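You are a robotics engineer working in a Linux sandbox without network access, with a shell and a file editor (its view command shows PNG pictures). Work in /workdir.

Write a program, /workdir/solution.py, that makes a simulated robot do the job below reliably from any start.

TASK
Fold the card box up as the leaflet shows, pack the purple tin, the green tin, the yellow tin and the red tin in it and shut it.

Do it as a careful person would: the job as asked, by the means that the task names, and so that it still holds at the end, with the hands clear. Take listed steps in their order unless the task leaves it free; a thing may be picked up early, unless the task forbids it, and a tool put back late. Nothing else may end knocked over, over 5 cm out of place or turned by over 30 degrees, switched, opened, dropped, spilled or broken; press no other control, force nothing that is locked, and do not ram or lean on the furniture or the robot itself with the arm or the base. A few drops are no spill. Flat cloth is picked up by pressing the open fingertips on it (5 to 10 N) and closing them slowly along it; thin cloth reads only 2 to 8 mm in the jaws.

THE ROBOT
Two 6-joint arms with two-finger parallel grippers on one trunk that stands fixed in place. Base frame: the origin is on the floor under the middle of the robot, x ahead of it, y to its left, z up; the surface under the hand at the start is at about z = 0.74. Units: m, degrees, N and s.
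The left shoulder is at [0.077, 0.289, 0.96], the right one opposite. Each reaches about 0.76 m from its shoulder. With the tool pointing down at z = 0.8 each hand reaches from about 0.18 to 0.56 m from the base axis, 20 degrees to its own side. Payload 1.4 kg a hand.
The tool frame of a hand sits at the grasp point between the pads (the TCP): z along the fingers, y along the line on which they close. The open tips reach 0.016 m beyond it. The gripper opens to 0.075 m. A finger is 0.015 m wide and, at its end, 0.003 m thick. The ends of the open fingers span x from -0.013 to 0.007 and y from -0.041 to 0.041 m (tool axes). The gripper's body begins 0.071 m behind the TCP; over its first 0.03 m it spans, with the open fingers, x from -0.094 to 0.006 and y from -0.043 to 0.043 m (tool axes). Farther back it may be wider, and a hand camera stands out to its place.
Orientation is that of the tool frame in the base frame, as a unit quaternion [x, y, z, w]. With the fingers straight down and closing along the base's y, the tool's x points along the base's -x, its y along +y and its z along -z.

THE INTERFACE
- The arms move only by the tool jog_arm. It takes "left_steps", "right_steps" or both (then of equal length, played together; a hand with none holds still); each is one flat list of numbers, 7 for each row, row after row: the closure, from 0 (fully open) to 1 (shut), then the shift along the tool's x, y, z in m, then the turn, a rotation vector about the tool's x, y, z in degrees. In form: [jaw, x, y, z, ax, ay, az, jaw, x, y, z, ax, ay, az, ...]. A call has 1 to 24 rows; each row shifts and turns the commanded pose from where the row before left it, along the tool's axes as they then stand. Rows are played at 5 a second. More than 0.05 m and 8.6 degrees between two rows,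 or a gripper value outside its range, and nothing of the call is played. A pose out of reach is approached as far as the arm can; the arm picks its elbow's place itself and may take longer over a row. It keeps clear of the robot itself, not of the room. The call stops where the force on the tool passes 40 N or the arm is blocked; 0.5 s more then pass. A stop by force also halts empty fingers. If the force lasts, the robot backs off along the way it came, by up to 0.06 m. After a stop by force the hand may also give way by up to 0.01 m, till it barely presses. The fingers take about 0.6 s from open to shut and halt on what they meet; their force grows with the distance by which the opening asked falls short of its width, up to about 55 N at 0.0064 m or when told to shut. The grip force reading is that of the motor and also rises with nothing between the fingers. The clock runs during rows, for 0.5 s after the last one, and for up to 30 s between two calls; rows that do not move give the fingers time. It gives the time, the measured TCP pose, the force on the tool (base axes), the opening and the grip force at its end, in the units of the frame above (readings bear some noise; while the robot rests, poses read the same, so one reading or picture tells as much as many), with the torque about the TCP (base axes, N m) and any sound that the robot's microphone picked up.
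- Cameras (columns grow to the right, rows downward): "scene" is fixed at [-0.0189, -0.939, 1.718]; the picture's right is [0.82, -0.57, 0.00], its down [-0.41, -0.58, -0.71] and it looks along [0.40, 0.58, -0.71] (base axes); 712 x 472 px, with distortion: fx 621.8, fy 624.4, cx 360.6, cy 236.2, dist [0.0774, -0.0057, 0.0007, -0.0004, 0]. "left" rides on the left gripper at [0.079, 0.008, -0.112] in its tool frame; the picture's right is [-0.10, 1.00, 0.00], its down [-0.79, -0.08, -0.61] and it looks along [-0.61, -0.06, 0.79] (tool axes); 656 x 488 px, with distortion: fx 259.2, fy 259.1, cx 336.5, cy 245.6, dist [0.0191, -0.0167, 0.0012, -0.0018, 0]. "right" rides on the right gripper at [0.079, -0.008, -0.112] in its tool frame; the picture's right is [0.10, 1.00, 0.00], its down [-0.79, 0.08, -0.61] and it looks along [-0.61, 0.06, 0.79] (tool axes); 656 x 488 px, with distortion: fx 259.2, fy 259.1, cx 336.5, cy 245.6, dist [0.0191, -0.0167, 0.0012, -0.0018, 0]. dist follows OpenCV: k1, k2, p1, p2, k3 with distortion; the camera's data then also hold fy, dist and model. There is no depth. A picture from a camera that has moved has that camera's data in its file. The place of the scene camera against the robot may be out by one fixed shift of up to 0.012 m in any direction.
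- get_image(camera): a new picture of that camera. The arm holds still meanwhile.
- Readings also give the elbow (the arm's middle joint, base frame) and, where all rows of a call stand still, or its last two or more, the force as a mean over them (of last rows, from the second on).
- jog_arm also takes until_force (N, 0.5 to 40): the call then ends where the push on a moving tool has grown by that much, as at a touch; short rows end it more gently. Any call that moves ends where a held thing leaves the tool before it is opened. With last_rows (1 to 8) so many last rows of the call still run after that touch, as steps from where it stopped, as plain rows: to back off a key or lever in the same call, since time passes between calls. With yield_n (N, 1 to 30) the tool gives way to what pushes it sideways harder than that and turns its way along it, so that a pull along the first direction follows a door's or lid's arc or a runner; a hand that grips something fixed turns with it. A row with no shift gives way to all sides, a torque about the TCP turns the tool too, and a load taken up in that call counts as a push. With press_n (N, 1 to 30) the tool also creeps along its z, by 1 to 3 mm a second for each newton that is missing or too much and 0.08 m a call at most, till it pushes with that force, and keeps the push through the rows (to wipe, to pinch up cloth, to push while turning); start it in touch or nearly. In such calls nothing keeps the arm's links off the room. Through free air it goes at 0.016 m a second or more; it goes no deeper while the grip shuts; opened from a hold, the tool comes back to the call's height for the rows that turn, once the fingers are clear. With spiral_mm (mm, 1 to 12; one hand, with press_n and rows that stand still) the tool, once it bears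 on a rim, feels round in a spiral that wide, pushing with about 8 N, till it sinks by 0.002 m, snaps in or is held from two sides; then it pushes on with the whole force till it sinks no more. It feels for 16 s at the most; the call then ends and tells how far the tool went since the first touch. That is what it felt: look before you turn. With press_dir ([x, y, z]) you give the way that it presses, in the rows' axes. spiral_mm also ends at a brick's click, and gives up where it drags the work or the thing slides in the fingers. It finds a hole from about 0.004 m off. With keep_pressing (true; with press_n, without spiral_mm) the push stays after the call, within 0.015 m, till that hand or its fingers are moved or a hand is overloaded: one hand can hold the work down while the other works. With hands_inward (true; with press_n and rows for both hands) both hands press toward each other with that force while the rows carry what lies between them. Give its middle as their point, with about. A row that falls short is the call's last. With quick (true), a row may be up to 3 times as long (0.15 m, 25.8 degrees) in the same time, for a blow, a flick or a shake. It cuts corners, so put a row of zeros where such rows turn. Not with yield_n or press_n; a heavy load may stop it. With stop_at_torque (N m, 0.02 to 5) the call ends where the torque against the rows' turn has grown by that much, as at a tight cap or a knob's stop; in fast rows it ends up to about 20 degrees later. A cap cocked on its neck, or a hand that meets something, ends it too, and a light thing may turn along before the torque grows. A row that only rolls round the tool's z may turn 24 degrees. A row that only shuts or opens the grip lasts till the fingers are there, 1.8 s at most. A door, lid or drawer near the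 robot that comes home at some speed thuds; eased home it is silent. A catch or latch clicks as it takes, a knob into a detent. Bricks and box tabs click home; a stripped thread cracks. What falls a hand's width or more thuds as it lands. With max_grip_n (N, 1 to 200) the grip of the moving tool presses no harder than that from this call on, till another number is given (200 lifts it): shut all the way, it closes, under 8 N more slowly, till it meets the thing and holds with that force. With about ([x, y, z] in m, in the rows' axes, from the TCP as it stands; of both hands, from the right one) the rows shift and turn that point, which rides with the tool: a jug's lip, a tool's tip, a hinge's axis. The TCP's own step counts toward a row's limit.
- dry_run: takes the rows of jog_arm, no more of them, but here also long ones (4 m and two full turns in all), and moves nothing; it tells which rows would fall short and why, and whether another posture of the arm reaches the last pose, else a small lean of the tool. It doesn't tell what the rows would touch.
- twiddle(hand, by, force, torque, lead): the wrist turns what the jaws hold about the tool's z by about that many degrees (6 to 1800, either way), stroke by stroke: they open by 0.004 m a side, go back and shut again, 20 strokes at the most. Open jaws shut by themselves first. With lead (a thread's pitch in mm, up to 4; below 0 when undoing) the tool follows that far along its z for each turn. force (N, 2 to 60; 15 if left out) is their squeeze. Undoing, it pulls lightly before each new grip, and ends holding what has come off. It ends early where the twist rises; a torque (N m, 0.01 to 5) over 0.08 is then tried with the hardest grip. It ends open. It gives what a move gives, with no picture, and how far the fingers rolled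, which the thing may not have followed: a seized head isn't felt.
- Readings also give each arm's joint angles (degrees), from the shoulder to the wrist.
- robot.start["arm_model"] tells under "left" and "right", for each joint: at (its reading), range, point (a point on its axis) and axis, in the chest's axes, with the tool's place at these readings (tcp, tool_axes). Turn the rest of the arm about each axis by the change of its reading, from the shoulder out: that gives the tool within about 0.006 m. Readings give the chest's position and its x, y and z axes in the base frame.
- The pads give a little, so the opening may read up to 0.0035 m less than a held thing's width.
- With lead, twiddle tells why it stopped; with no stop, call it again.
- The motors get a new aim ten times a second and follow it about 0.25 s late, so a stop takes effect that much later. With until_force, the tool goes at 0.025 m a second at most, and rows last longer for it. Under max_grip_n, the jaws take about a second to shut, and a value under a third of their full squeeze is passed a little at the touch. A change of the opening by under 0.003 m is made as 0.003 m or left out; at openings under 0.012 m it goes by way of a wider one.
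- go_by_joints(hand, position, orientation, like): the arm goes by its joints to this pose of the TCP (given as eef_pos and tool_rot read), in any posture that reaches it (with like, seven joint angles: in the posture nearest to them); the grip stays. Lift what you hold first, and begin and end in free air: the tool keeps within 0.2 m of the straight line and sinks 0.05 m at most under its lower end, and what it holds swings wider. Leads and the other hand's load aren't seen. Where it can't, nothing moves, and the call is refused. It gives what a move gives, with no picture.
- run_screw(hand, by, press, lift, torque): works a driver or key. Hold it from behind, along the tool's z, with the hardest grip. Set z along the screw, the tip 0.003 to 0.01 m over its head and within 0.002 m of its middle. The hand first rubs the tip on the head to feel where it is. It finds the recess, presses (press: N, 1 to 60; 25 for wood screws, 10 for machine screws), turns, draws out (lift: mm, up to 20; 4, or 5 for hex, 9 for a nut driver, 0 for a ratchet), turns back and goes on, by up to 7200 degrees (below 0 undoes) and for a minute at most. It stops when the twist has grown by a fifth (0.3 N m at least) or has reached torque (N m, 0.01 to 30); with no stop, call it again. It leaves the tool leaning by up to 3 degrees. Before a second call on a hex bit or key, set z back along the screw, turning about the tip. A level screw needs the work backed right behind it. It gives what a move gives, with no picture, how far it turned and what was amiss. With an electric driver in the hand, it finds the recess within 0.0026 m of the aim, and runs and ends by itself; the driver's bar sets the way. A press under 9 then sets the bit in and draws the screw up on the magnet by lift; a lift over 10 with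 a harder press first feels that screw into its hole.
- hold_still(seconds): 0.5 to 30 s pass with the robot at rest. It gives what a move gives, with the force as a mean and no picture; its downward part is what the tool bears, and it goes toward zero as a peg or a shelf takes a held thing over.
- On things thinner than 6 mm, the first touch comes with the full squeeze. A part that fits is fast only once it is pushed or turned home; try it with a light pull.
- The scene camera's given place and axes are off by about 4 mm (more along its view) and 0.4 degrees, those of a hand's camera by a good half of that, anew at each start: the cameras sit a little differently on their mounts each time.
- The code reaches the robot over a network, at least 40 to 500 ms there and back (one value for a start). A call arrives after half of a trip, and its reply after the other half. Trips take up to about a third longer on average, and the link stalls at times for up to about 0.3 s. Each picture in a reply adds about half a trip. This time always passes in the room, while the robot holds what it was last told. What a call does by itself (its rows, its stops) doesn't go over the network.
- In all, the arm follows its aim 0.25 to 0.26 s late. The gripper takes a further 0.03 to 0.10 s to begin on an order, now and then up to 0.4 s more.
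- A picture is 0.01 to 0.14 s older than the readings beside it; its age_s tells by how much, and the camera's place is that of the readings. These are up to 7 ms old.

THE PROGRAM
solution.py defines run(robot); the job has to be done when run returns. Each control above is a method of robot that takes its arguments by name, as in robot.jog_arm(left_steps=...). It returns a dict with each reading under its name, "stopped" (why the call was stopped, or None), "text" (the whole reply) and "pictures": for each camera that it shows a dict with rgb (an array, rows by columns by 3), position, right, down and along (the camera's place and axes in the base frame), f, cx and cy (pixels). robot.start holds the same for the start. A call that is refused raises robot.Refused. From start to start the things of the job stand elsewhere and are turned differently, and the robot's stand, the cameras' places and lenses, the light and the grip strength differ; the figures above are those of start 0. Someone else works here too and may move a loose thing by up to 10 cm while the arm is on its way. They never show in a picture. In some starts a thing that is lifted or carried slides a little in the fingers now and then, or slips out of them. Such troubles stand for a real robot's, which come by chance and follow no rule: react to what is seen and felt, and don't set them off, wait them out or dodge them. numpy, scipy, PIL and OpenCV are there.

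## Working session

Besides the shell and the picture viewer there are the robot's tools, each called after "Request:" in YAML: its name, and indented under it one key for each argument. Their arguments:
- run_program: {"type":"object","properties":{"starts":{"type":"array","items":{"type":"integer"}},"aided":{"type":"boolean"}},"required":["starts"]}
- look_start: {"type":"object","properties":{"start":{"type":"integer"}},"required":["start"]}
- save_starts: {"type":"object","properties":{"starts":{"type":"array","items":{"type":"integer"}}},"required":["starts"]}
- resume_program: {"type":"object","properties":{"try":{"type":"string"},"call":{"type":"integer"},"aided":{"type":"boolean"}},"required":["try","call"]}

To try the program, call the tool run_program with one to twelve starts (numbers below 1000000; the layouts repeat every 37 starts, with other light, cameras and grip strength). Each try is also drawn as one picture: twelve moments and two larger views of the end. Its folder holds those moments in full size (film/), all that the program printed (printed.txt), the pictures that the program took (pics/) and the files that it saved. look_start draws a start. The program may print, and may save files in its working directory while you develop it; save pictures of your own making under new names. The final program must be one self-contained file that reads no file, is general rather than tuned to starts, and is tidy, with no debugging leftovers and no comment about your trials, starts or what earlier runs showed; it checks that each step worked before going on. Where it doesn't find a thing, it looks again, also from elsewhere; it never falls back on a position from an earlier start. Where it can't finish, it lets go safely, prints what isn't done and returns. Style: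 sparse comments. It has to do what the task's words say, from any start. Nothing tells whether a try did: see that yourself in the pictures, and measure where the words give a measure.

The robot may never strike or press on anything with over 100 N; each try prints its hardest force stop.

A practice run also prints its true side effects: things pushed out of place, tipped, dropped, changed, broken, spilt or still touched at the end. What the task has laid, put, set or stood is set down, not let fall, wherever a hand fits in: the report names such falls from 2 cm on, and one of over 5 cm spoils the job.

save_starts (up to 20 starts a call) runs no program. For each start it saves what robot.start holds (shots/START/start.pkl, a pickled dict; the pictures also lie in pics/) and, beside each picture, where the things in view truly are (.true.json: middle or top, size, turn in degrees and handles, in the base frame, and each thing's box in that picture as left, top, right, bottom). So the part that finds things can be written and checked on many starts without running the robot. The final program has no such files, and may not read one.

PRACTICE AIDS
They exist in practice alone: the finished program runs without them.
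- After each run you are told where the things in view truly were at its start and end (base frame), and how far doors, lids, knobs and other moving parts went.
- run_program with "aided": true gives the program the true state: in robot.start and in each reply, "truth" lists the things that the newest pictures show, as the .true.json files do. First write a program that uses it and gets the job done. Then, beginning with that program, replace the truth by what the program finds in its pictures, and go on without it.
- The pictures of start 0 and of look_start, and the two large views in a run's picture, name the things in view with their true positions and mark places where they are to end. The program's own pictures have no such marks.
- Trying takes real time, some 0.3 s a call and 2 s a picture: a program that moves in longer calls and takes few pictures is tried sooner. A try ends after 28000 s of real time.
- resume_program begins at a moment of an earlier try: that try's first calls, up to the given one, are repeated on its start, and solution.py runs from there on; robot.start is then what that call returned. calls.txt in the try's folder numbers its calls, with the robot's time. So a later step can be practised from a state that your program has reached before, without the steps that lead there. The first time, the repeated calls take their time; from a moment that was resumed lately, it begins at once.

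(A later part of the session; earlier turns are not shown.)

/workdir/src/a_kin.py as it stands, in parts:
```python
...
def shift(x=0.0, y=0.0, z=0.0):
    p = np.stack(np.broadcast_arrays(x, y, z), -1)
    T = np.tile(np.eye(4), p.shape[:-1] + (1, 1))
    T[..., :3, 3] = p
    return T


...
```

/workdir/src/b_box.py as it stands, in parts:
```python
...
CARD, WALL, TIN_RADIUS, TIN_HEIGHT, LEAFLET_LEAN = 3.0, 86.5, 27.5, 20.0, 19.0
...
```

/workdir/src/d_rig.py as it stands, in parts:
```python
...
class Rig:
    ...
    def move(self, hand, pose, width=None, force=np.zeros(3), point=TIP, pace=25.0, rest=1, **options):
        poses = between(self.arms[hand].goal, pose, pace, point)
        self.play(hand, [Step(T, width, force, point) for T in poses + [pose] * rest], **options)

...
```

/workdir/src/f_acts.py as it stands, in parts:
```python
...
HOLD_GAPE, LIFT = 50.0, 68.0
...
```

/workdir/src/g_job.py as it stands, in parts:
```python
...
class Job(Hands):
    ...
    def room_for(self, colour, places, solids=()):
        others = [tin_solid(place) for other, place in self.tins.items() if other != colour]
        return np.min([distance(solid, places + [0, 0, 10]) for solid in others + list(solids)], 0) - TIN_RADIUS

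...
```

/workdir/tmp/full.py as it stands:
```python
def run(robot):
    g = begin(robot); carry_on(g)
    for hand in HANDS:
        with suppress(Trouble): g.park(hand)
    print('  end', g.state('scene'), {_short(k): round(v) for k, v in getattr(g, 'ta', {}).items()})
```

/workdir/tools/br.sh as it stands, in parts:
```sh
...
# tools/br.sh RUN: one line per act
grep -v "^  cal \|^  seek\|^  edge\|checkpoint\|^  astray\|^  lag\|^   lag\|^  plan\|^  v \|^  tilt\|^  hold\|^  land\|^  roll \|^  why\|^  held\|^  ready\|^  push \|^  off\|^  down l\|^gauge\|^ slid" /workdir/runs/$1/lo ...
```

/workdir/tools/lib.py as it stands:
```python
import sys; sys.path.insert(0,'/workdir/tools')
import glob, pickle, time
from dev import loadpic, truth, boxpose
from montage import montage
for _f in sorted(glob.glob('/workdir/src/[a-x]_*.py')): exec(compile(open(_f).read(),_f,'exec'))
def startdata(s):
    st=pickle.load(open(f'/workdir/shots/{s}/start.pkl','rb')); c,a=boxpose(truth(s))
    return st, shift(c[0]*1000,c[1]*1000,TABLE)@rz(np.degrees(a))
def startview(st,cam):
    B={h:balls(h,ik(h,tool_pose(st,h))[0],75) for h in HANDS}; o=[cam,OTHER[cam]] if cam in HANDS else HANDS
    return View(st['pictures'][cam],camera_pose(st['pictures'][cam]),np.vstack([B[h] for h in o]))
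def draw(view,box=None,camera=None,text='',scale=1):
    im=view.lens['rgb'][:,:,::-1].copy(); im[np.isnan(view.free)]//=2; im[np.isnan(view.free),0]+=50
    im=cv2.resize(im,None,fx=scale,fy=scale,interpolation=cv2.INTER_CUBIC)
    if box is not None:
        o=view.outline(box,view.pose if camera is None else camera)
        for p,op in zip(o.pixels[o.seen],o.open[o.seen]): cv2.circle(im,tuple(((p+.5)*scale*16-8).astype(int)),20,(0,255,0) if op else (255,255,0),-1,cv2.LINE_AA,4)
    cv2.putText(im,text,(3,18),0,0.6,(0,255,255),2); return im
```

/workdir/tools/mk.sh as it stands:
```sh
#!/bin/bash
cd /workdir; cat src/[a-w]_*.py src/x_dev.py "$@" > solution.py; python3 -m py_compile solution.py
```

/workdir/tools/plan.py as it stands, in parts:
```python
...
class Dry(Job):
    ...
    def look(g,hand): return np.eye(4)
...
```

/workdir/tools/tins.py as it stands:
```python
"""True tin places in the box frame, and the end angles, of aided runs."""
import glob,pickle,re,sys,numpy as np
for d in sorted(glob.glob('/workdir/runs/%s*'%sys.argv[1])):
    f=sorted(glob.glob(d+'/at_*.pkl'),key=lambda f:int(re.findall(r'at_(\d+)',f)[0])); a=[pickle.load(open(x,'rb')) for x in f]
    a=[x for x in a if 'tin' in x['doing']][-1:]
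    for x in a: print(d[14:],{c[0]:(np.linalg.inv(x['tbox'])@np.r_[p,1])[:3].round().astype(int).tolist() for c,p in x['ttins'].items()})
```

View /workdir/tmp/m.png

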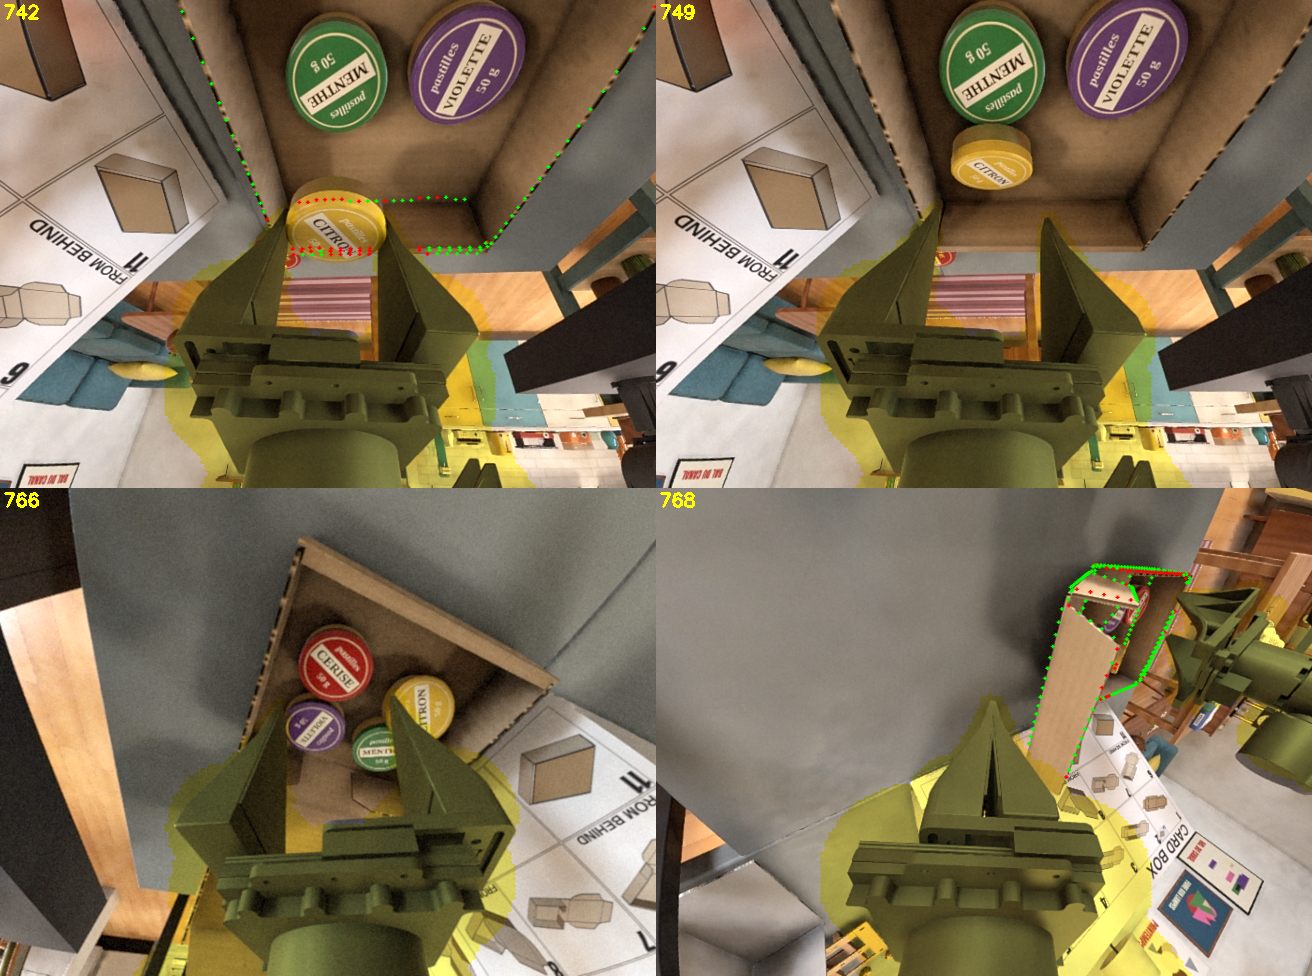

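```bash
cd /workdir; for s in 110_start129 111_start133 111_start138 110_start130; do echo $s; sed -n '/== fold the front wall/,/== fold the near back/p' runs/$s/log.txt | grep "==\|rolled\|pressed\|down\|light\|clicked\|both\|inspect\|STOP\|front wall:" | sed 's/heard[^:]*: //; s/  */ /g' | cut -c1-150; done
```

```text
110_start129
== fold the front wall
 inspect #386 right 146/187 fix [ 5.6 0.8 -1.6] d(-3 2 -0.1) 
 rolled w 9.7 d(-2 1 0.1) fs=88 front=90 nfe=90 top=56 inner=122 ffe=90
 pressed [ -0.5 -67.2 59.6] [ -3. 0. -33.] d(-1 -2 0.2) 
 down 3 w 8.5 [ 1. -1. -17.] [ -4. -1. -33.] 
 down 6 w 8.6 [ 2. -2. -27.] [ -3. -0. -31.] 
 clicked d(-2 -3 0.1) top=81 inner=99
 both [-11.4 49.6 57.1] [ -0. -1. -19.] [ -2. -1. -34.] click, click d(-2 -3 0.1) top=91 inner=90
 inspect #471 left 127/154 64/83 fix [-1.4 0.1 0.9] d(0 -3 0.6) front=92/89 top=92/90 inner=86/89
== fold the near back ear
111_start133
== fold the front wall
 inspect #299 right 195/242 fix [ 3.1 -0.1 0.1] d(2 3 -0.2) 
 rolled w 9.8 d(-1 3 0.1) nfe=90 front=91 top=56 inner=122 fs=88 ffe=90
 pressed [ -5.4 -69.1 56.6] [ -4. -1. -35.] d(1 2 0.4) 
 down 3 w 8.5 [ 3. -2. -20.] [ -4. -1. -34.] 
 down 6 w 8.5 [ 4. -3. -27.] [ -2. -0. -33.] 
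 down 9 w 8.6 [ 6. -4. -29.] [ -3. -0. -33.] 
STOP left stopped in row 2 (left hand): the force on the tool passed its limit at 40 N (the readings are from after the stop); the commanded pose is n
fold the front wall: the left arm was stopped
 inspect #378 right 100/116 67/71 fix [3. 5.7 2.4] d(3 2 0.4) front=85/89 top=91/87 inner=89/92
== fold the near back ear
111_start138
== fold the front wall
 inspect #306 right 175/207 fix [14.3 -0.7 -0.8] d(-1 2 0.5) top=0/8
 inspect #308 left 161/207 fix [10.2 1.6 0.8] d(1 1 0.4) top=0/8 inner=49/43
 rolled w 9.6 d(4 1 -0.5) nfe=90 front=91 top=56 inner=122 fs=88 ffe=90
 pressed [ -1.9 -64.7 54. ] [ -3. 1. -35.] d(2 1 0.3) top=77 inner=103
 down 3 w 9.2 [ 2. -2. -15.] [ -2. 1. -32.] click, click
 clicked d(2 1 0.3) top=91 inner=90
 both [-11.4 12.9 42.4] [ 1. 0. -3.] [ -1. 0. -33.] click, click d(2 1 0.3) top=93 inner=88
 inspect #396 left 156/157 83/82 fix [ 4.1 10.2 1.3] d(-2 -0 -0.4) front=90/89 top=92/92 inner=87/88
 inspect #399 right 92/107 55/64 fix [0.4 6.1 0.4] d(-1 3 -0.8) front=88/89 top=93/92 inner=89/88
== fold the near back ear
110_start130
== fold the front wall
 inspect #280 right 143/157 fix [-0.4 0.7 0.4] d(-0 3 -0.3) top=0/7 inner=53/45 fbe=-5/-2
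 rolled w 8.5 d(-2 4 0.5) ns=88 inner=122 top=58 front=91 ffe=90 fs=88 fbe=-2
 pressed [ -0.2 -68. 57.1] [ 1. 1. -34.] d(-2 2 0.8) fbe=-2
 down 3 w 9.0 [ 2. -2. -15.] [ -1. -1. -33.] click, click
 clicked d(-2 2 0.8) inner=100 top=81 fbe=-2
 both [-3.9 49.9 56.8] [ -0. 0. -18.] [ -1. -0. -32.] click, click d(-2 2 0.8) inner=90 top=91 fbe=-2
 inspect #369 right 158/171 80/82 fix [1.6 1.8 0. ] d(-4 0 -0.4) front=88/89 top=93/90 inner=88/89 fbe=-6/-2
== fold the near back ear
```

```bash
cd /workdir; tools/e <<'E'
sub('g',"SPOTS = [(-37, -36, CARD), (35, -36, CARD), (-37, 27, CARD), (35, 27, CARD)]","SPOTS = [(-37, -39, CARD), (35, -39, CARD), (-37, 30, CARD), (35, 30, CARD)]")
sub('g',"np.clip(5 - self.room_for(colour, places), 0, None) / 5","np.clip(11 - self.room_for(colour, places), 0, None) / 10")
sub('f','''                    if pose is poses[0]:
                        self.look(hand)
''','''                    if pose is poses[0]:
                        pose = self.look(hand) @ pose
                        self.move(hand, shift(z=LIFT) @ pose, rest=0)
''')
E
tools/mk.sh tmp/full.py; (OMP_NUM_THREADS=1 python3 tools/plan.py 12 8 3 26 > tmp/p1.txt 2>&1 &) ; sleep 1; grep -h "look #" runs/11[01]_start*/log.txt | wc -l; for f in runs/11[01]_start* runs/109_start*; do sed -n '/== pack the purple/,/== shut/p' $f/log.txt | grep -A1 "held w" | grep "look #" | sed 's/  */ /g' | cut -c1-70; done | awk 'NR%2==0' | head -40
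```

```text
415
 look #717 left 78/128 fix [-0.4 0.8 0.2] d(-2 -2 0.9) front=82/90 top
 look #748 left 175/234 fix [ 0.5 3. -0.7] d(-1 0 0.6) front=90/90 top
 look #757 left 86/134 fix [-0.1 0.6 -0.3] d(-2 -0 0.5) top=90/94 inne
 look #788 left 73/106 fix [-2.3 0.1 -0.5] d(-0 -0 1.0) top=90/94 inne
 look #696 left 177/247 fix [-0.9 1. -0.6] d(-0 -0 -0.4) inner=91/86
 look #745 left 69/107 fix [ 1.5 -1. 0.8] d(-2 0 0.2) inner=90/86 fw=9
 look #775 left 152/218 fix [-1.4 -1.6 -0.5] d(-3 1 0.4) inner=91/88 t
 look #807 left 94/138 fix [ 0.9 0.1 -0.1] d(-3 0 0.3) tuck=55/59
 look #809 right 102/152 fix [-1.5 -1.8 -0.1] d(1 -0 -0.3) front=86/89
 look #844 left 174/237 fix [ 2.6 0.3 -0.2] d(-1 -0 0.1) inner=85/93
 look #712 left 86/125 fix [-1. -1.8 0.6] d(-2 1 0.6) front=86/89 top=
 look #708 right 94/106 fix [-1.3 2.2 -0.7] d(-1 -0 0.2) front=79/89 t
 look #742 right 65/92 fix [-3.1 2.7 1. ] d(2 1 0.3) front=83/89 fs=85
 look #763 left 122/129 fix [ 0.2 4.7 -2. ] d(-1 -2 -0.4) inner=89/86 
 look #810 left 65/87 fix [2.7 0.2 0. ] d(-2 -1 -0.7) front=84/90 inne
 look #713 right 121/147 fix [-2.3 2. 0.5] d(2 -1 0.1) front=86/90 top
 look #747 left 174/232 fix [-3.2 -0.7 -0.5] d(0 1 0.3) 
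 look #669 left 127/138 fix [-1.2 -0.6 -1.2] d(-1 1 -0.2) fs=87/90
 look #711 left 143/221 fix [0.1 2.2 0.3] d(-0 -3 -0.1) 
 look #725 right 109/135 fix [-1. -1.5 -0.8] d(1 1 -0.4) front=86/89 t
 look #758 left 110/176 fix [2.7 1. 1.1] d(0 -0 -0.2) top=91/87 inner=
 look #720 right 139/163 fix [-2.7 2.6 1. ] d(2 -0 -0.3) front=86/90 t
 look #751 left 155/195 fix [ 0.7 0.6 -0.9] d(-1 -2 -0.0) top=88/93 in
 look #819 left 114/137 fix [-7.1 3.9 0.3] d(2 -3 -0.0) 
 look #851 left 170/213 fix [ 1.2 1.7 -0.8] d(-1 -5 -0.1) 
 look #725 left 112/132 fix [-2. 0.4 -1. ] d(-1 -1 -0.0) fs=86/90
 look #756 left 71/105 fix [-1.5 -1.8 0.7] d(-1 -1 0.1) fs=85/90
 look #850 left 99/117 fix [-1.2 -1.8 -1.3] d(-1 1 0.0) front=86/89 in
 look #886 left 82/147 fix [ 2.1 0.5 -0.8] d(-2 0 0.6) inner=91/88 fs=
 look #714 left 124/134 fix [-1.3 -0.3 -0.8] d(-1 1 -0.2) 
 look #743 left 86/116 fix [-0.4 1.3 -0.3] d(-1 0 0.3) inner=89/86
 look #714 left 84/90 fix [-2.5 -0.7 -0.2] d(1 -1 -0.2) front=86/90
 look #767 left 84/127 fix [0.6 1.7 0. ] d(-1 -2 0.5) 
 look #786 left 125/149 fix [ 0.3 5.3 -1. ] d(-1 -1 -0.2) top=88/92 in
 look #818 right 74/101 fix [ 0.6 -0.8 1.6] d(-1 -0 0.7) top=88/92 inn
```

```bash
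cd /workdir; tools/e <<'E'
sub('f','''                        self.move(hand, shift(z=LIFT) @ pose, rest=0)
''','')
E
tools/mk.sh tmp/full.py; sleep 240; cat tmp/p1.txt
```

```text
12 244 -102  -8 lf233 228s | ->360,-44,-10 NS:0.2c1.1 r 0.24 ->330,-32,-5 ->340,-80,-20 ->360,28,-10 ->360,-44,-10 ->370,28,-5 ->370,-8,0 PT:0.2 Fp224,117 {PT bring:greenL-0.3}
```

Request:
run_program:
  starts: [140,141,143,144,146,147,126]
  aided: true

```text
start 140: the program ran to its end; ended at 1487 s after 873 calls; force stops 2, the hardest at 40 N; side effects: none; picture: runs/112_start140/film.png
truly, at the start (base frame, m): card box middle [0.426, -0.138, 0.741], turned 178.0 degrees; purple tin middle [0.249, 0.051, 0.75], turned -35.0 degrees; card box inside top [0.426, -0.139, 0.743], turned 178.0 degrees; green tin middle [0.336, 0.109, 0.75], turned -85.0 degrees; yellow tin middle [0.442, 0.094, 0.75], turned -57.0 degrees; red tin middle [0.538, 0.129, 0.75], turned -156.0 degrees; card box right side middle [0.314, -0.134, 0.741], turned to 0.0 degrees (shut 90.0, open 0.0); card box right back ear middle [0.311, -0.246, 0.741], turned to 0.0 degrees (shut 90.0, open 0.0); card box back wall middle [0.423, -0.25, 0.741], turned to -0.0 degrees (shut 90.0, open 0.0); card box right front ear middle [0.318, -0.022, 0.741], turned to -0.0 degrees (shut 90.0, open 0.0); card box front wall middle [0.43, -0.025, 0.741], turned to -0.0 degrees (shut 90.0, open 0.0); card box inner wall middle [0.432, 0.032, 0.741], turned to -0.0 degrees (shut 90.0, open 0.0); card box wall top middle [0.431, 0.003, 0.741], turned to -0.0 degrees (shut 90.0, open 0.0); card box left side middle [0.539, -0.141, 0.741], turned to 0.0 degrees (shut 90.0, open 0.0); card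 box left back ear middle [0.535, -0.253, 0.741], turned to 0.0 degrees (shut 90.0, open 0.0); card box right lid wing middle [0.317, -0.357, 0.741], turned to 0.0 degrees (shut 90.0, open 0.0)
truly, at the end (base frame, m): card box middle [0.399, -0.046, 0.741], turned 173.0 degrees; card box right back ear middle [0.332, -0.122, 0.767], turned to 89.6 degrees (shut 90.0, open 0.0); card box back wall middle [0.389, -0.133, 0.767], turned to 87.7 degrees (shut 90.0, open 0.0); card box lid middle [0.398, -0.053, 0.789], turned to 94.6 degrees (shut 90.0, open 0.0); card box right lid wing middle [0.319, -0.041, 0.769], turned to 94.6 degrees (shut 90.0, open 0.0); card box right side middle [0.313, -0.036, 0.767], turned to 89.6 degrees (shut 90.0, open 0.0); card box wall top middle [0.409, 0.037, 0.793], turned to 89.8 degrees (shut 90.0, open 0.0); card box front wall middle [0.409, 0.04, 0.767], turned to 89.4 degrees (shut 90.0, open 0.0); card box inner wall middle [0.408, 0.033, 0.767], turned to 89.4 degrees (shut 90.0, open 0.0); card box lid flap middle [0.408, 0.028, 0.765], turned to 85.1 degrees (shut 90.0, open 0.0); card box left side middle [0.485, -0.056, 0.767], turned to 89.6 degrees (shut 90.0, open 0.0); box leaflet middle [0.68, -0.183, 0.873], turned -94.0 degrees
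truly, parts that move: card box right side turns from 90 (shut) to 0 (open) degrees: 0 at the start, 0 to 148 on the way, 89.6 at the end; card box right back ear turns from 90 (shut) to 0 (open) degrees: 0 at the start, -31.9 to 155.9 on the way, 89.6 at the end; card box back wall turns from 90 (shut) to 0 (open) degrees: -0 at the start, -0 to 90.8 on the way, 87.7 at the end; card box right front ear turns from 90 (shut) to 0 (open) degrees: -0 at the start, -32 to 156 on the way, 89.6 at the end; card box front wall turns from 90 (shut) to 0 (open) degrees: -0 at the start, -1.6 to 90.6 on the way, 89.4 at the end; card box inner wall turns from 90 (shut) to 0 (open) degrees: -0 at the start, -0 to 127 on the way, 89.4 at the end; card box wall top turns from 90 (shut) to 0 (open) degrees: -0 at the start, -0 to 91.6 on the way, 89.8 at the end; card box left side turns from 90 (shut) to 0 (open) degrees: 0 at the start, 0 to 147.9 on the way, 89.6 at the end
STOP right stopped in row 2 (right hand): the force on the tool passed its limit at 40 N (the readings are from after the stop); the commanded pose is now the me
fold the near side: the right arm was stopped
STOP left stopped in row 3 (left hand): the force on the tool passed its limit at 40 N (the readings are from after the stop); the commanded pose is now the mea
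fold the inner: the left arm was stopped

start 141: the program ran to its end; ended at 1696 s after 928 calls; force stops 2, the hardest at 40 N; side effects: none; picture: runs/112_start141/film.png
truly, at the start (base frame, m): card box middle [0.422, -0.243, 0.741], turned -169.0 degrees; purple tin middle [0.284, 0.011, 0.75], turned 137.0 degrees; card box inside top [0.423, -0.245, 0.743], turned -169.0 degrees; green tin middle [0.38, 0.048, 0.75], turned 91.0 degrees; yellow tin middle [0.457, 0.021, 0.75], turned -103.0 degrees; red tin middle [0.567, 0.069, 0.75], turned -92.0 degrees; card box right front ear middle [0.29, -0.155, 0.741], turned to -0.0 degrees (shut 90.0, open 0.0); card box right side middle [0.312, -0.265, 0.741], turned to 0.0 degrees (shut 90.0, open 0.0); card box front wall middle [0.4, -0.133, 0.741], turned to -0.0 degrees (shut 90.0, open 0.0); card box wall top middle [0.394, -0.105, 0.741], turned to -0.0 degrees (shut 90.0, open 0.0); card box inner wall middle [0.389, -0.077, 0.741], turned to 0.0 degrees (shut 90.0, open 0.0); card box right back ear middle [0.335, -0.375, 0.741], turned to 0.0 degrees (shut 90.0, open 0.0); card box back wall middle [0.444, -0.353, 0.741], turned to -0.0 degrees (shut 90.0, open 0.0); card box left front ear middle [0.51, -0.111, 0.741], turned to -0.0 degrees (shut 90.0, open 0.0); card box left side middle [0.532, -0.221, 0.741], turned to 0.0 degrees (shut 90.0, open 0.0); card box left back ear middle [0.554, -0.33, 0.741], turned to 0.0 degrees (shut 90.0, open 0.0)
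truly, at the end (base frame, m): card box middle [0.359, -0.11, 0.741], turned -174.0 degrees; card box right back ear middle [0.309, -0.198, 0.767], turned to 89.4 degrees (shut 90.0, open 0.0); card box back wall middle [0.368, -0.197, 0.767], turned to 87.5 degrees (shut 90.0, open 0.0); card box right lid wing middle [0.279, -0.121, 0.772], turned to 95.0 degrees (shut 90.0, open 0.0); card box lid middle [0.36, -0.117, 0.792], turned to 92.7 degrees (shut 90.0, open 0.0); card box right side middle [0.273, -0.118, 0.767], turned to 89.6 degrees (shut 90.0, open 0.0); card box left lid wing middle [0.439, -0.106, 0.772], turned to 94.6 degrees (shut 90.0, open 0.0); card box left side middle [0.445, -0.101, 0.767], turned to 89.6 degrees (shut 90.0, open 0.0); card box right front ear middle [0.294, -0.032, 0.767], turned to 89.6 degrees (shut 90.0, open 0.0); card box wall top middle [0.351, -0.026, 0.793], turned to 85.9 degrees (shut 90.0, open 0.0); card box lid flap middle [0.352, -0.035, 0.771], turned to 87.0 degrees (shut 90.0, open 0.0); card box inner wall middle [0.351, -0.03, 0.768], turned to 93.2 degrees (shut 90.0, open 0.0); card box front wall middle [0.35, -0.023, 0.767], turned to 89.5 degrees (shut 90.0, open 0.0); box leaflet middle [0.684, -0.224, 0.873], turned -87.0 degrees
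truly, parts that move: card box right front ear turns from 90 (shut) to 0 (open) degrees: -0 at the start, -27.9 to 151.6 on the way, 89.6 at the end; card box right side turns from 90 (shut) to 0 (open) degrees: 0 at the start, 0 to 146.8 on the way, 89.6 at the end; card box front wall turns from 90 (shut) to 0 (open) degrees: -0 at the start, -12.3 to 90.6 on the way, 89.5 at the end; card box wall top turns from 90 (shut) to 0 (open) degrees: -0 at the start, -0 to 94.7 on the way, 85.9 at the end; card box inner wall turns from 90 (shut) to 0 (open) degrees: 0 at the start, 0 to 124.4 on the way, 93.2 at the end; card box right back ear turns from 90 (shut) to 0 (open) degrees: 0 at the start, -27.9 to 159.1 on the way, 89.4 at the end; card box back wall turns from 90 (shut) to 0 (open) degrees: -0 at the start, -0.3 to 91.4 on the way, 87.5 at the end; card box left front ear turns from 90 (shut) to 0 (open) degrees: -0 at the start, -16.7 to 160.2 on the way, 89.6 at the end
STOP right stopped in row 4 (right hand): the force on the tool passed its limit at 40 N (the readings are from after the stop); the commanded pose is now the me
fold the near side: the right arm was stopped
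STOP right stopped in row 4 (right hand): the force on the tool passed its limit at 40 N (the readings are from after the stop); the commanded pose is now the me
fold the far side: the right arm was stopped
fold the near front ear: the left hand is held up

start 143: the program ran to its end; ended at 1559 s after 829 calls; force stops 0; side effects: none; picture: runs/112_start143/film.png
truly, at the start (base frame, m): card box middle [0.412, -0.102, 0.741], turned 179.0 degrees; purple tin middle [0.299, 0.181, 0.75], turned -62.0 degrees; card box inside top [0.412, -0.104, 0.743], turned 179.0 degrees; green tin middle [0.271, 0.082, 0.75], turned -49.0 degrees; yellow tin middle [0.406, 0.135, 0.75], turned -63.0 degrees; red tin middle [0.501, 0.146, 0.75], turned -97.0 degrees; card box right side middle [0.3, -0.101, 0.741], turned to 0.0 degrees (shut 90.0, open 0.0); card box right front ear middle [0.301, 0.011, 0.741], turned to -0.0 degrees (shut 90.0, open 0.0); card box inner wall middle [0.414, 0.067, 0.741], turned to -0.0 degrees (shut 90.0, open 0.0); card box wall top middle [0.414, 0.039, 0.741], turned to -0.0 degrees (shut 90.0, open 0.0); card box right back ear middle [0.299, -0.213, 0.741], turned to 0.0 degrees (shut 90.0, open 0.0); card box front wall middle [0.413, 0.01, 0.741], turned to -0.0 degrees (shut 90.0, open 0.0); card box back wall middle [0.411, -0.215, 0.741], turned to -0.0 degrees (shut 90.0, open 0.0); card box left front ear middle [0.525, 0.009, 0.741], turned to -0.0 degrees (shut 90.0, open 0.0); card box left side middle [0.524, -0.103, 0.741], turned to 0.0 degrees (shut 90.0, open 0.0); card box right lid wing middle [0.308, -0.324, 0.741], turned to 0.0 degrees (shut 90.0, open 0.0)
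truly, at the end (base frame, m): card box middle [0.408, 0.0, 0.741], turned 174.0 degrees; card box right front ear middle [0.361, 0.09, 0.767], turned to 89.6 degrees (shut 90.0, open 0.0); card box wall top middle [0.417, 0.083, 0.793], turned to 89.1 degrees (shut 90.0, open 0.0); card box back wall middle [0.399, -0.087, 0.767], turned to 87.7 degrees (shut 90.0, open 0.0); card box front wall middle [0.418, 0.087, 0.767], turned to 89.4 degrees (shut 90.0, open 0.0); card box inner wall middle [0.417, 0.08, 0.767], turned to 90.1 degrees (shut 90.0, open 0.0); card box lid flap middle [0.416, 0.075, 0.765], turned to 85.1 degrees (shut 90.0, open 0.0); card box right side middle [0.322, 0.01, 0.767], turned to 90.2 degrees (shut 90.0, open 0.0); card box right lid wing middle [0.328, 0.005, 0.769], turned to 95.4 degrees (shut 90.0, open 0.0); card box lid middle [0.407, -0.007, 0.789], turned to 94.6 degrees (shut 90.0, open 0.0); card box left side middle [0.494, -0.009, 0.767], turned to 89.6 degrees (shut 90.0, open 0.0); box leaflet middle [0.676, -0.144, 0.873], turned -86.0 degrees; bronze sculpture middle [0.337, -0.752, 1.132], turned -180.0 degrees
truly, parts that move: card box right side turns from 90 (shut) to 0 (open) degrees: 0 at the start, 0 to 144.6 on the way, 90.2 at the end; card box right front ear turns from 90 (shut) to 0 (open) degrees: -0 at the start, -23.2 to 154.6 on the way, 89.6 at the end; card box inner wall turns from 90 (shut) to 0 (open) degrees: -0 at the start, -0 to 123.6 on the way, 90.1 at the end; card box wall top turns from 90 (shut) to 0 (open) degrees: -0 at the start, -0 to 90.6 on the way, 89.1 at the end; card box right back ear turns from 90 (shut) to 0 (open) degrees: 0 at the start, -23.1 to 156.3 on the way,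 89.5 at the end; card box front wall turns from 90 (shut) to 0 (open) degrees: -0 at the start, -0.1 to 90.6 on the way, 89.4 at the end; card box back wall turns from 90 (shut) to 0 (open) degrees: -0 at the start, -1.1 to 90.9 on the way, 87.7 at the end; card box left front ear turns from 90 (shut) to 0 (open) degrees: -0 at the start, -27.9 to 156.8 on the way, 89.6 at the end

start 144: the program ran to its end; ended at 1542 s after 808 calls; force stops 0; side effects: none; picture: runs/112_start144/film.png
truly, at the start (base frame, m): card box middle [0.469, -0.107, 0.741], turned -170.0 degrees; purple tin middle [0.393, 0.17, 0.75], turned -160.0 degrees; card box inside top [0.469, -0.108, 0.743], turned -170.0 degrees; green tin middle [0.482, 0.194, 0.75], turned -103.0 degrees; yellow tin middle [0.58, 0.18, 0.75], turned -80.0 degrees; red tin middle [0.669, 0.201, 0.75], turned -93.0 degrees; card box right side middle [0.358, -0.126, 0.741], turned to 0.0 degrees (shut 90.0, open 0.0); card box right front ear middle [0.339, -0.016, 0.741], turned to -0.0 degrees (shut 90.0, open 0.0); card box front wall middle [0.449, 0.004, 0.741], turned to -0.0 degrees (shut 90.0, open 0.0); card box right back ear middle [0.378, -0.236, 0.741], turned to 0.0 degrees (shut 90.0, open 0.0); card box wall top middle [0.444, 0.032, 0.741], turned to -0.0 degrees (shut 90.0, open 0.0); card box inner wall middle [0.439, 0.06, 0.741], turned to -0.0 degrees (shut 90.0, open 0.0); card box back wall middle [0.489, -0.217, 0.741], turned to -0.0 degrees (shut 90.0, open 0.0); card box left side middle [0.579, -0.087, 0.741], turned to 0.0 degrees (shut 90.0, open 0.0); card box left front ear middle [0.559, 0.024, 0.741], turned to -0.0 degrees (shut 90.0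, open 0.0); card box right lid wing middle [0.408, -0.344, 0.741], turned to 0.0 degrees (shut 90.0, open 0.0)
truly, at the end (base frame, m): card box middle [0.412, 0.029, 0.741], turned 176.0 degrees; card box wall top middle [0.418, 0.113, 0.792], turned to 92.3 degrees (shut 90.0, open 0.0); card box front wall middle [0.418, 0.116, 0.767], turned to 89.5 degrees (shut 90.0, open 0.0); card box inner wall middle [0.417, 0.109, 0.767], turned to 86.9 degrees (shut 90.0, open 0.0); card box lid flap middle [0.417, 0.104, 0.765], turned to 85.1 degrees (shut 90.0, open 0.0); card box right back ear middle [0.348, -0.05, 0.767], turned to 89.5 degrees (shut 90.0, open 0.0); card box back wall middle [0.405, -0.058, 0.767], turned to 87.7 degrees (shut 90.0, open 0.0); card box right side middle [0.325, 0.036, 0.767], turned to 89.6 degrees (shut 90.0, open 0.0); card box right lid wing middle [0.332, 0.031, 0.769], turned to 96.2 degrees (shut 90.0, open 0.0); card box lid middle [0.411, 0.022, 0.789], turned to 94.6 degrees (shut 90.0, open 0.0); card box left side middle [0.498, 0.023, 0.767], turned to 89.8 degrees (shut 90.0, open 0.0); bronze sculpture middle [0.437, -0.702, 1.132], turned -180.0 degrees
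truly, parts that move: card box right side turns from 90 (shut) to 0 (open) degrees: 0 at the start, 0 to 148.2 on the way, 89.6 at the end; card box right front ear turns from 90 (shut) to 0 (open) degrees: -0 at the start, -32.9 to 157.4 on the way, 89.6 at the end; card box front wall turns from 90 (shut) to 0 (open) degrees: -0 at the start, -0.1 to 90.6 on the way, 89.5 at the end; card box right back ear turns from 90 (shut) to 0 (open) degrees: 0 at the start, -32.8 to 156.1 on the way, 89.5 at the end; card box wall top turns from 90 (shut) to 0 (open) degrees: -0 at the start, -0 to 94.7 on the way, 92.3 at the end; card box inner wall turns from 90 (shut) to 0 (open) degrees: -0 at the start, -0 to 126.2 on the way, 86.9 at the end; card box back wall turns from 90 (shut) to 0 (open) degrees: -0 at the start, -0 to 90.7 on the way, 87.7 at the end; card box left side turns from 90 (shut) to 0 (open) degrees: 0 at the start, 0 to 142.3 on the way, 89.8 at the end
pack the green tin: the tin is not in the fingers

start 146: the program ran to its end; ended at 1396 s after 822 calls; force stops 0; side effects: none; picture: runs/112_start146/film.png
truly, at the start (base frame, m): card box middle [0.425, -0.126, 0.741], turned -180.0 degrees; purple tin middle [0.322, 0.088, 0.75], turned 96.0 degrees; card box inside top [0.425, -0.128, 0.743], turned -180.0 degrees; green tin middle [0.41, 0.122, 0.75], turned 4.0 degrees; yellow tin middle [0.512, 0.143, 0.75], turned -78.0 degrees; red tin middle [0.624, 0.074, 0.75], turned -65.0 degrees; card box right side middle [0.313, -0.127, 0.741], turned to 0.0 degrees (shut 90.0, open 0.0); card box right back ear middle [0.314, -0.239, 0.741], turned to 0.0 degrees (shut 90.0, open 0.0); card box back wall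 middle [0.426, -0.239, 0.741], turned to -0.0 degrees (shut 90.0, open 0.0); card box right front ear middle [0.312, -0.015, 0.741], turned to -0.0 degrees (shut 90.0, open 0.0); card box inner wall middle [0.424, 0.043, 0.741], turned to -0.0 degrees (shut 90.0, open 0.0); card box wall top middle [0.424, 0.015, 0.741], turned to -0.0 degrees (shut 90.0, open 0.0); card box front wall middle [0.424, -0.014, 0.741], turned to -0.0 degrees (shut 90.0, open 0.0); card box right lid wing middle [0.324, -0.35, 0.741], turned to 0.0 degrees (shut 90.0, open 0.0); card box left side middle [0.537, -0.126, 0.741], turned to 0.0 degrees (shut 90.0, open 0.0); card box lid middle [0.426, -0.346, 0.741], turned to 0.0 degrees (shut 90.0, open 0.0)
truly, at the end (base frame, m): card box middle [0.394, 0.051, 0.741], turned 170.0 degrees; card box right front ear middle [0.352, 0.143, 0.767], turned to 89.6 degrees (shut 90.0, open 0.0); card box wall top middle [0.409, 0.133, 0.793], turned to 87.6 degrees (shut 90.0, open 0.0); card box front wall middle [0.409, 0.137, 0.767], turned to 89.4 degrees (shut 90.0, open 0.0); card box inner wall middle [0.408, 0.13, 0.768], turned to 91.6 degrees (shut 90.0, open 0.0); card box lid flap middle [0.407, 0.125, 0.771], turned to 87.0 degrees (shut 90.0, open 0.0); card box right side middle [0.309, 0.066, 0.767], turned to 89.6 degrees (shut 90.0, open 0.0); card box right lid wing middle [0.314, 0.061, 0.772], turned to 94.1 degrees (shut 90.0, open 0.0); card box lid middle [0.393, 0.044, 0.792], turned to 92.7 degrees (shut 90.0, open 0.0); card box back wall middle [0.38, -0.035, 0.767], turned to 87.5 degrees (shut 90.0, open 0.0); card box left side middle [0.48, 0.036, 0.767], turned to 89.6 degrees (shut 90.0, open 0.0)
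truly, parts that move: card box right side turns from 90 (shut) to 0 (open) degrees: 0 at the start, 0 to 146.3 on the way, 89.6 at the end; card box right back ear turns from 90 (shut) to 0 (open) degrees: 0 at the start, -27.2 to 155.8 on the way, 89.4 at the end; card box back wall turns from 90 (shut) to 0 (open) degrees: -0 at the start, -0 to 90.8 on the way, 87.5 at the end; card box right front ear turns from 90 (shut) to 0 (open) degrees: -0 at the start, -27.2 to 154.1 on the way, 89.6 at the end; card box inner wall turns from 90 (shut) to 0 (open) degrees: -0 at the start, -0 to 122.1 on the way, 91.6 at the end; card box wall top turns from 90 (shut) to 0 (open) degrees: -0 at the start, -0 to 91 on the way, 87.6 at the end; card box front wall turns from 90 (shut) to 0 (open) degrees: -0 at the start, -0.1 to 90.7 on the way, 89.4 at the end; card box right lid wing turns from 90 (shut) to 0 (open) degrees: 0 at the start, 0 to 172 on the way, 94.1 at the end

start 147: the program ran to its end; ended at 1871 s after 936 calls; force stops 0; side effects: none; picture: runs/112_start147/film.png
truly, at the start (base frame, m): card box middle [0.275, -0.042, 0.741], turned 179.0 degrees; purple tin middle [0.231, 0.234, 0.75], turned 95.0 degrees; card box inside top [0.275, -0.044, 0.743], turned 179.0 degrees; green tin middle [0.331, 0.233, 0.75], turned -87.0 degrees; yellow tin middle [0.427, 0.224, 0.75], turned -70.0 degrees; red tin middle [0.525, 0.303, 0.75], turned -135.0 degrees; card box front wall middle [0.277, 0.07, 0.741], turned to -0.0 degrees (shut 90.0, open 0.0); card box right side middle [0.163, -0.04, 0.741], turned to -0.0 degrees (shut 90.0, open 0.0); card box wall top middle [0.278, 0.099, 0.741], turned to -0.0 degrees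 (shut 90.0, open 0.0); card box left side middle [0.387, -0.045, 0.741], turned to 0.0 degrees (shut 90.0, open 0.0); card box back wall middle [0.273, -0.155, 0.741], turned to -0.0 degrees (shut 90.0, open 0.0); card box right front ear middle [0.165, 0.072, 0.741], turned to -0.0 degrees (shut 90.0, open 0.0); card box inner wall middle [0.279, 0.127, 0.741], turned to -0.0 degrees (shut 90.0, open 0.0); card box left front ear middle [0.389, 0.068, 0.741], turned to -0.0 degrees (shut 90.0, open 0.0); card box right back ear middle [0.161, -0.152, 0.741], turned to 0.0 degrees (shut 90.0, open 0.0); card box left back ear middle [0.385, -0.156, 0.741], turned to 0.0 degrees (shut 90.0, open 0.0)
truly, at the end (base frame, m): card box inside top [0.382, 0.033, 0.743], turned 177.0 degrees; card box wall top middle [0.387, 0.119, 0.792], turned to 92.5 degrees (shut 90.0, open 0.0); card box front wall middle [0.387, 0.122, 0.767], turned to 89.5 degrees (shut 90.0, open 0.0); card box inner wall middle [0.387, 0.115, 0.767], turned to 86.7 degrees (shut 90.0, open 0.0); card box lid flap middle [0.386, 0.11, 0.765], turned to 85.3 degrees (shut 90.0, open 0.0); card box right side middle [0.295, 0.04, 0.767], turned to 89.6 degrees (shut 90.0, open 0.0); card box right lid wing middle [0.302, 0.036, 0.769], turned to 95.4 degrees (shut 90.0, open 0.0); bronze sculpture middle [0.287, -0.653, 1.132], turned 180.0 degrees; card box lid middle [0.382, 0.028, 0.789], turned to 94.4 degrees (shut 90.0, open 0.0); card box right back ear middle [0.319, -0.045, 0.767], turned to 89.5 degrees (shut 90.0, open 0.0); card box back wall middle [0.377, -0.052, 0.767], turned to 87.9 degrees (shut 90.0, open 0.0); card box left lid wing middle [0.462, 0.026, 0.769], turned to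 95.6 degrees (shut 90.0, open 0.0); card box left side middle [0.468, 0.03, 0.767], turned to 89.6 degrees (shut 90.0, open 0.0)
truly, parts that move: card box front wall turns from 90 (shut) to 0 (open) degrees: -0 at the start, -5.3 to 90.6 on the way, 89.5 at the end; card box right side turns from 90 (shut) to 0 (open) degrees: -0 at the start, -0 to 145.6 on the way, 89.6 at the end; card box wall top turns from 90 (shut) to 0 (open) degrees: -0 at the start, -0 to 95.1 on the way, 92.5 at the end; card box left side turns from 90 (shut) to 0 (open) degrees: 0 at the start, 0 to 145.2 on the way, 89.6 at the end; card box back wall turns from 90 (shut) to 0 (open) degrees: -0 at the start, -0.6 to 91.3 on the way, 87.9 at the end; card box right front ear turns from 90 (shut) to 0 (open) degrees: -0 at the start, -25.6 to 155.2 on the way, 89.6 at the end; card box inner wall turns from 90 (shut) to 0 (open) degrees: -0 at the start, -0 to 126.1 on the way, 86.7 at the end; card box left front ear turns from 90 (shut) to 0 (open) degrees: -0 at the start, -24 to 160.6 on the way, 89.6 at the end
fold the inner: the left hand is held up

start 126: the program ran to its end; ended at 1513 s after 810 calls; force stops 0; side effects: none; picture: runs/112_start126/film.png
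truly, at the start (base frame, m): card box middle [0.5, -0.054, 0.741], turned 179.0 degrees; purple tin middle [0.346, 0.116, 0.75], turned 6.0 degrees; card box inside top [0.5, -0.055, 0.743], turned 179.0 degrees; green tin middle [0.472, 0.21, 0.75], turned -113.0 degrees; yellow tin middle [0.314, 0.211, 0.75], turned -19.0 degrees; red tin middle [0.602, 0.204, 0.75], turned -91.0 degrees; card box right side middle [0.388, -0.051, 0.741], turned to 0.0 degrees (shut 90.0, open 0.0); card box right front ear middle [0.39, 0.061, 0.741], turned to -0.0 degrees (shut 90.0, open 0.0); card box right back ear middle [0.386, -0.163, 0.741], turned to 0.0 degrees (shut 90.0, open 0.0); card box inner wall middle [0.503, 0.116, 0.741], turned to -0.0 degrees (shut 90.0, open 0.0); card box wall top middle [0.503, 0.087, 0.741], turned to -0.0 degrees (shut 90.0, open 0.0); card box front wall middle [0.502, 0.059, 0.741], turned to -0.0 degrees (shut 90.0, open 0.0); card box back wall middle [0.497, -0.166, 0.741], turned to -0.0 degrees (shut 90.0, open 0.0); card box right lid wing middle [0.393, -0.274, 0.741], turned to 0.0 degrees (shut 90.0, open 0.0); card box left front ear middle [0.614, 0.056, 0.741], turned to -0.0 degrees (shut 90.0, open 0.0); card box lid middle [0.495, -0.273, 0.741], turned to 0.0 degrees (shut 90.0, open 0.0)
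truly, at the end (base frame, m): card box middle [0.405, 0.021, 0.741], turned 174.0 degrees; card box inside top [0.405, 0.019, 0.743], turned 174.0 degrees; card box wall top middle [0.414, 0.104, 0.792], turned to 93.0 degrees (shut 90.0, open 0.0); card box front wall middle [0.415, 0.107, 0.767], turned to 89.5 degrees (shut 90.0, open 0.0); card box inner wall middle [0.414, 0.1, 0.767], turned to 86.2 degrees (shut 90.0, open 0.0); card box lid flap middle [0.413, 0.095, 0.765], turned to 85.1 degrees (shut 90.0, open 0.0); card box right back ear middle [0.339, -0.056, 0.767], turned to 89.5 degrees (shut 90.0, open 0.0); card box back wall middle [0.396, -0.067, 0.767], turned to 87.7 degrees (shut 90.0, open 0.0); card box right side middle [0.319, 0.03, 0.767], turned to 89.7 degrees (shut 90.0, open 0.0); card box right lid wing middle [0.325, 0.025, 0.769], turned to 95.5 degrees (shut 90.0, open 0.0); card box lid middle [0.405, 0.014, 0.789], turned to 94.6 degrees (shut 90.0, open 0.0); bronze sculpture middle [0.387, -0.703, 1.132], turned 180.0 degrees; card box left lid wing middle [0.484, 0.008, 0.769], turned to 95.8 degrees (shut 90.0, open 0.0); card box left side middle [0.492, 0.011, 0.767], turned to 89.7 degrees (shut 90.0, open 0.0)
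truly, parts that move: card box right side turns from 90 (shut) to 0 (open) degrees: 0 at the start, 0 to 146.1 on the way, 89.7 at the end; card box right front ear turns from 90 (shut) to 0 (open) degrees: -0 at the start, -26.5 to 155.4 on the way, 89.6 at the end; card box right back ear turns from 90 (shut) to 0 (open) degrees: 0 at the start, -26.4 to 155.1 on the way, 89.5 at the end; card box inner wall turns from 90 (shut) to 0 (open) degrees: -0 at the start, -0 to 125 on the way, 86.2 at the end; card box wall top turns from 90 (shut) to 0 (open) degrees: -0 at the start, -0 to 95 on the way, 93 at the end; card box front wall turns from 90 (shut) to 0 (open) degrees: -0 at the start, -5.8 to 90.7 on the way, 89.5 at the end; card box back wall turns from 90 (shut) to 0 (open) degrees: -0 at the start, -0.2 to 90.9 on the way, 87.7 at the end; card box right lid wing turns from 90 (shut) to 0 (open) degrees: 0 at the start, 0 to 172 on the way, 95.5 at the end
```

```bash
cd /workdir; python3 tools/tins.py 112_; cat tmp/p1.txt; for s in 140 141; do grep -B3 -A1 "^STOP" runs/112_start$s/log.txt | cut -c1-170; done; for s in 141 146 140; do grep "  home\|  off \|  down l" runs/112_start$s/log.txt | sed 's/  */ /g' | cut -c1-150; done
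```

```text
112_start126 {'p': [-38, -39, 3], 'g': [34, 28, 3], 'y': [32, -36, 3], 'r': [-35, 28, 3]}
112_start140 {'p': [-43, -40, 3], 'g': [39, -41, 3], 'y': [-38, 31, 3], 'r': [35, 29, 3]}
112_start141 {'p': [-39, -40, 3], 'g': [38, -41, 3], 'y': [-36, 32, 3], 'r': [35, 30, 3]}
112_start143 {'p': [-38, -41, 3], 'g': [33, -39, 3], 'y': [-37, 28, 3], 'r': [35, 29, 3]}
112_start144 {'p': [-39, -41, 3], 'g': [30, -36, 3], 'y': [34, 26, 3], 'r': [-34, 32, 3]}
112_start146 {'p': [-39, -40, 3], 'g': [38, -46, 3], 'y': [34, 27, 3], 'r': [-37, 26, 3]}
112_start147 {'p': [-38, -37, 3], 'g': [31, 31, 3], 'y': [32, -35, 3], 'r': [-39, 34, 3]}
12 244 -102  -8 lf233 228s | ->360,-44,-10 NS:0.2c1.1 r 0.24 ->330,-32,-5 ->340,-80,-20 ->360,28,-10 ->360,-44,-10 ->370,28,-5 ->370,-8,0 PT:0.2 Fp224,117 {PT bring:greenL-0.3}
 8 331  -73 -23 lf187 175s | ->370,-164,0 r 1.24 ->370,-68,-20 ->380,28,-5 ->390,-20,-15 Fp238,47 {PT bring:greenL-0.1} ->400,28,-5
 3 358 -146   4 lf170  93s | ->340,-164,-15 ->380,-152,-10 ->380,-20,-10 ->370,-8,0 ->390,-8,-5
26 422 -110 -10 lf209  83s | ->390,-56,10 ->390,-56,-15 ->400,28,5
  v 0 facing -1 cant 0 most 32
  look #49 right 52/53 fix [0.3 1.3 0.7] d(-1 -1 -0.1) 
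  land right 1.5 F -1.2 -> -5.4 [-0.3  0.7  3.4] sag 0.9
STOP right stopped in row 2 (right hand): the force on the tool passed its limit at 40 N (the readings are from after the stop); the commanded pose is now the measured on
  at call 55 ['perform1793', 'act1855', 'pry1352', 'bear1338'] q [ 41.  34. 121.  27.  -6. -49.] now [ 41.  31. 121.  26.   1. -50.] trunk 5.03 F [ -1.  -2. -14.] w 71
--
  v -15 facing -1 cant -25 most 37
  look #212 left 79/84 fix [-0.9 -2.  -0.2] d(-1 1 0.5) 
  land left -5 F -0.9 -> -5.5 [-0.3  0.7 -0.7] sag 1.1
STOP left stopped in row 3 (left hand): the force on the tool passed its limit at 40 N (the readings are from after the stop); the commanded pose is now the measured one
  at call 222 ['perform1793', 'act1855', 'pry1352', 'bear1338'] q [-38.  51.  94.  31. -13. -19.] now [-38.  47.  92.  15. -10. -23.] trunk 7.64 F [ -4.   3. -39.] w 65
  v 0 facing -1 cant 0 most 32
  look #45 right 51/49 fix [-0.2 -0.  -0.4] d(-0 -0 -0.2) 
  land right -0.5 F -1.5 -> -9.5 [ 0.2  1.1 -0.1] sag -0.4
STOP right stopped in row 4 (right hand): the force on the tool passed its limit at 40 N (the readings are from after the stop); the commanded pose is now the measured on
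  at call 59 ['perform1793', 'act1855', 'pry1360', 'bear1338'] q [ 17.  45. 101.  48.  -4. -93.] now [ 17.  44. 102.  64.  -2. -90.] trunk 8.90 F [ 0. -1. -4.] w 53
--
  v 60 facing 1 cant 0 most 32
  look #128 right 54/62 fix [ 1.  -0.6  1.2] d(-3 1 -0.1) 
  land right -8 F -0.9 -> -7.1 [ 0.4 -0.1 -1.3] sag 2.3
STOP right stopped in row 4 (right hand): the force on the tool passed its limit at 40 N (the readings are from after the stop); the commanded pose is now the measured on
  at call 143 ['perform1793', 'act1855', 'pry1360', 'bear1338'] q [ 23.  49.  94.  36.  -3. -80.] now [ 23.  47.  92.  25.   3. -83.] trunk 8.30 F [-0. -2. -9.] w 59
 down l[ 6. 79. 59.] F[ 1. -2. 0.] r[-21. -20. 60.] F[-1. 2. -4.] d(-1 2 0.0) top=86 inner=93 nbe=89 back=87 lid=88 tuck=90
 off l[ 8. 114. 58.] F[-3. 2. 0.] r[-21. -20. 60.] F[-1. 1. -2.] d(-1 2 -0.1) top=86 inner=93 nbe=89 back=87 lid=89 tuck=90
 home l[ 8. 114. 58.] F[-1. 2. 0.] r[-23. -16. 52.] F[ -1. 1. -19.] d(-1 2 -0.2) top=86 inner=93 nbe=90 lid=92 tuck=88
 down l[-1. 69. 60.] F[-1. 0. 0.] r[-19. -23. 55.] F[ 1. 1. -3.] d(-1 -1 -0.1) nbe=90 lid=94 fbe=90 tuck=86
 off l[ -0. 113. 58.] F[-3. 1. 1.] r[-19. -23. 56.] F[-1. -1. -2.] d(-1 -1 -0.1) nbe=90 lid=94 fbe=90 tuck=86
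 home l[ -1. 113. 58.] F[-2. 0. 1.] r[-20. -19. 54.] F[ -1. 3. -19.] d(-1 -1 -0.1) nbe=90 lid=92 fbe=90 tuck=88
 down l[ 5. 73. 63.] F[ 0. -1. -1.] r[-27. -22. 59.] F[ 2. 2. -3.] d(-0 0 -0.6) nbe=90 front=89 top=90 lid=93 tuck=87
 off l[ 11. 114. 63.] F[-3. 2. 1.] r[-27. -22. 59.] F[ 2. 2. -2.] d(-0 0 -0.6) nbe=90 front=89 top=90 lid=93 tuck=87
 home l[ 12. 115. 62.] F[-2. 1. 1.] r[-26. -18. 56.] F[ 2. 4. -27.] d(-0 0 -0.6) nbe=93 front=89 top=90 lid=92 tuck=88
```

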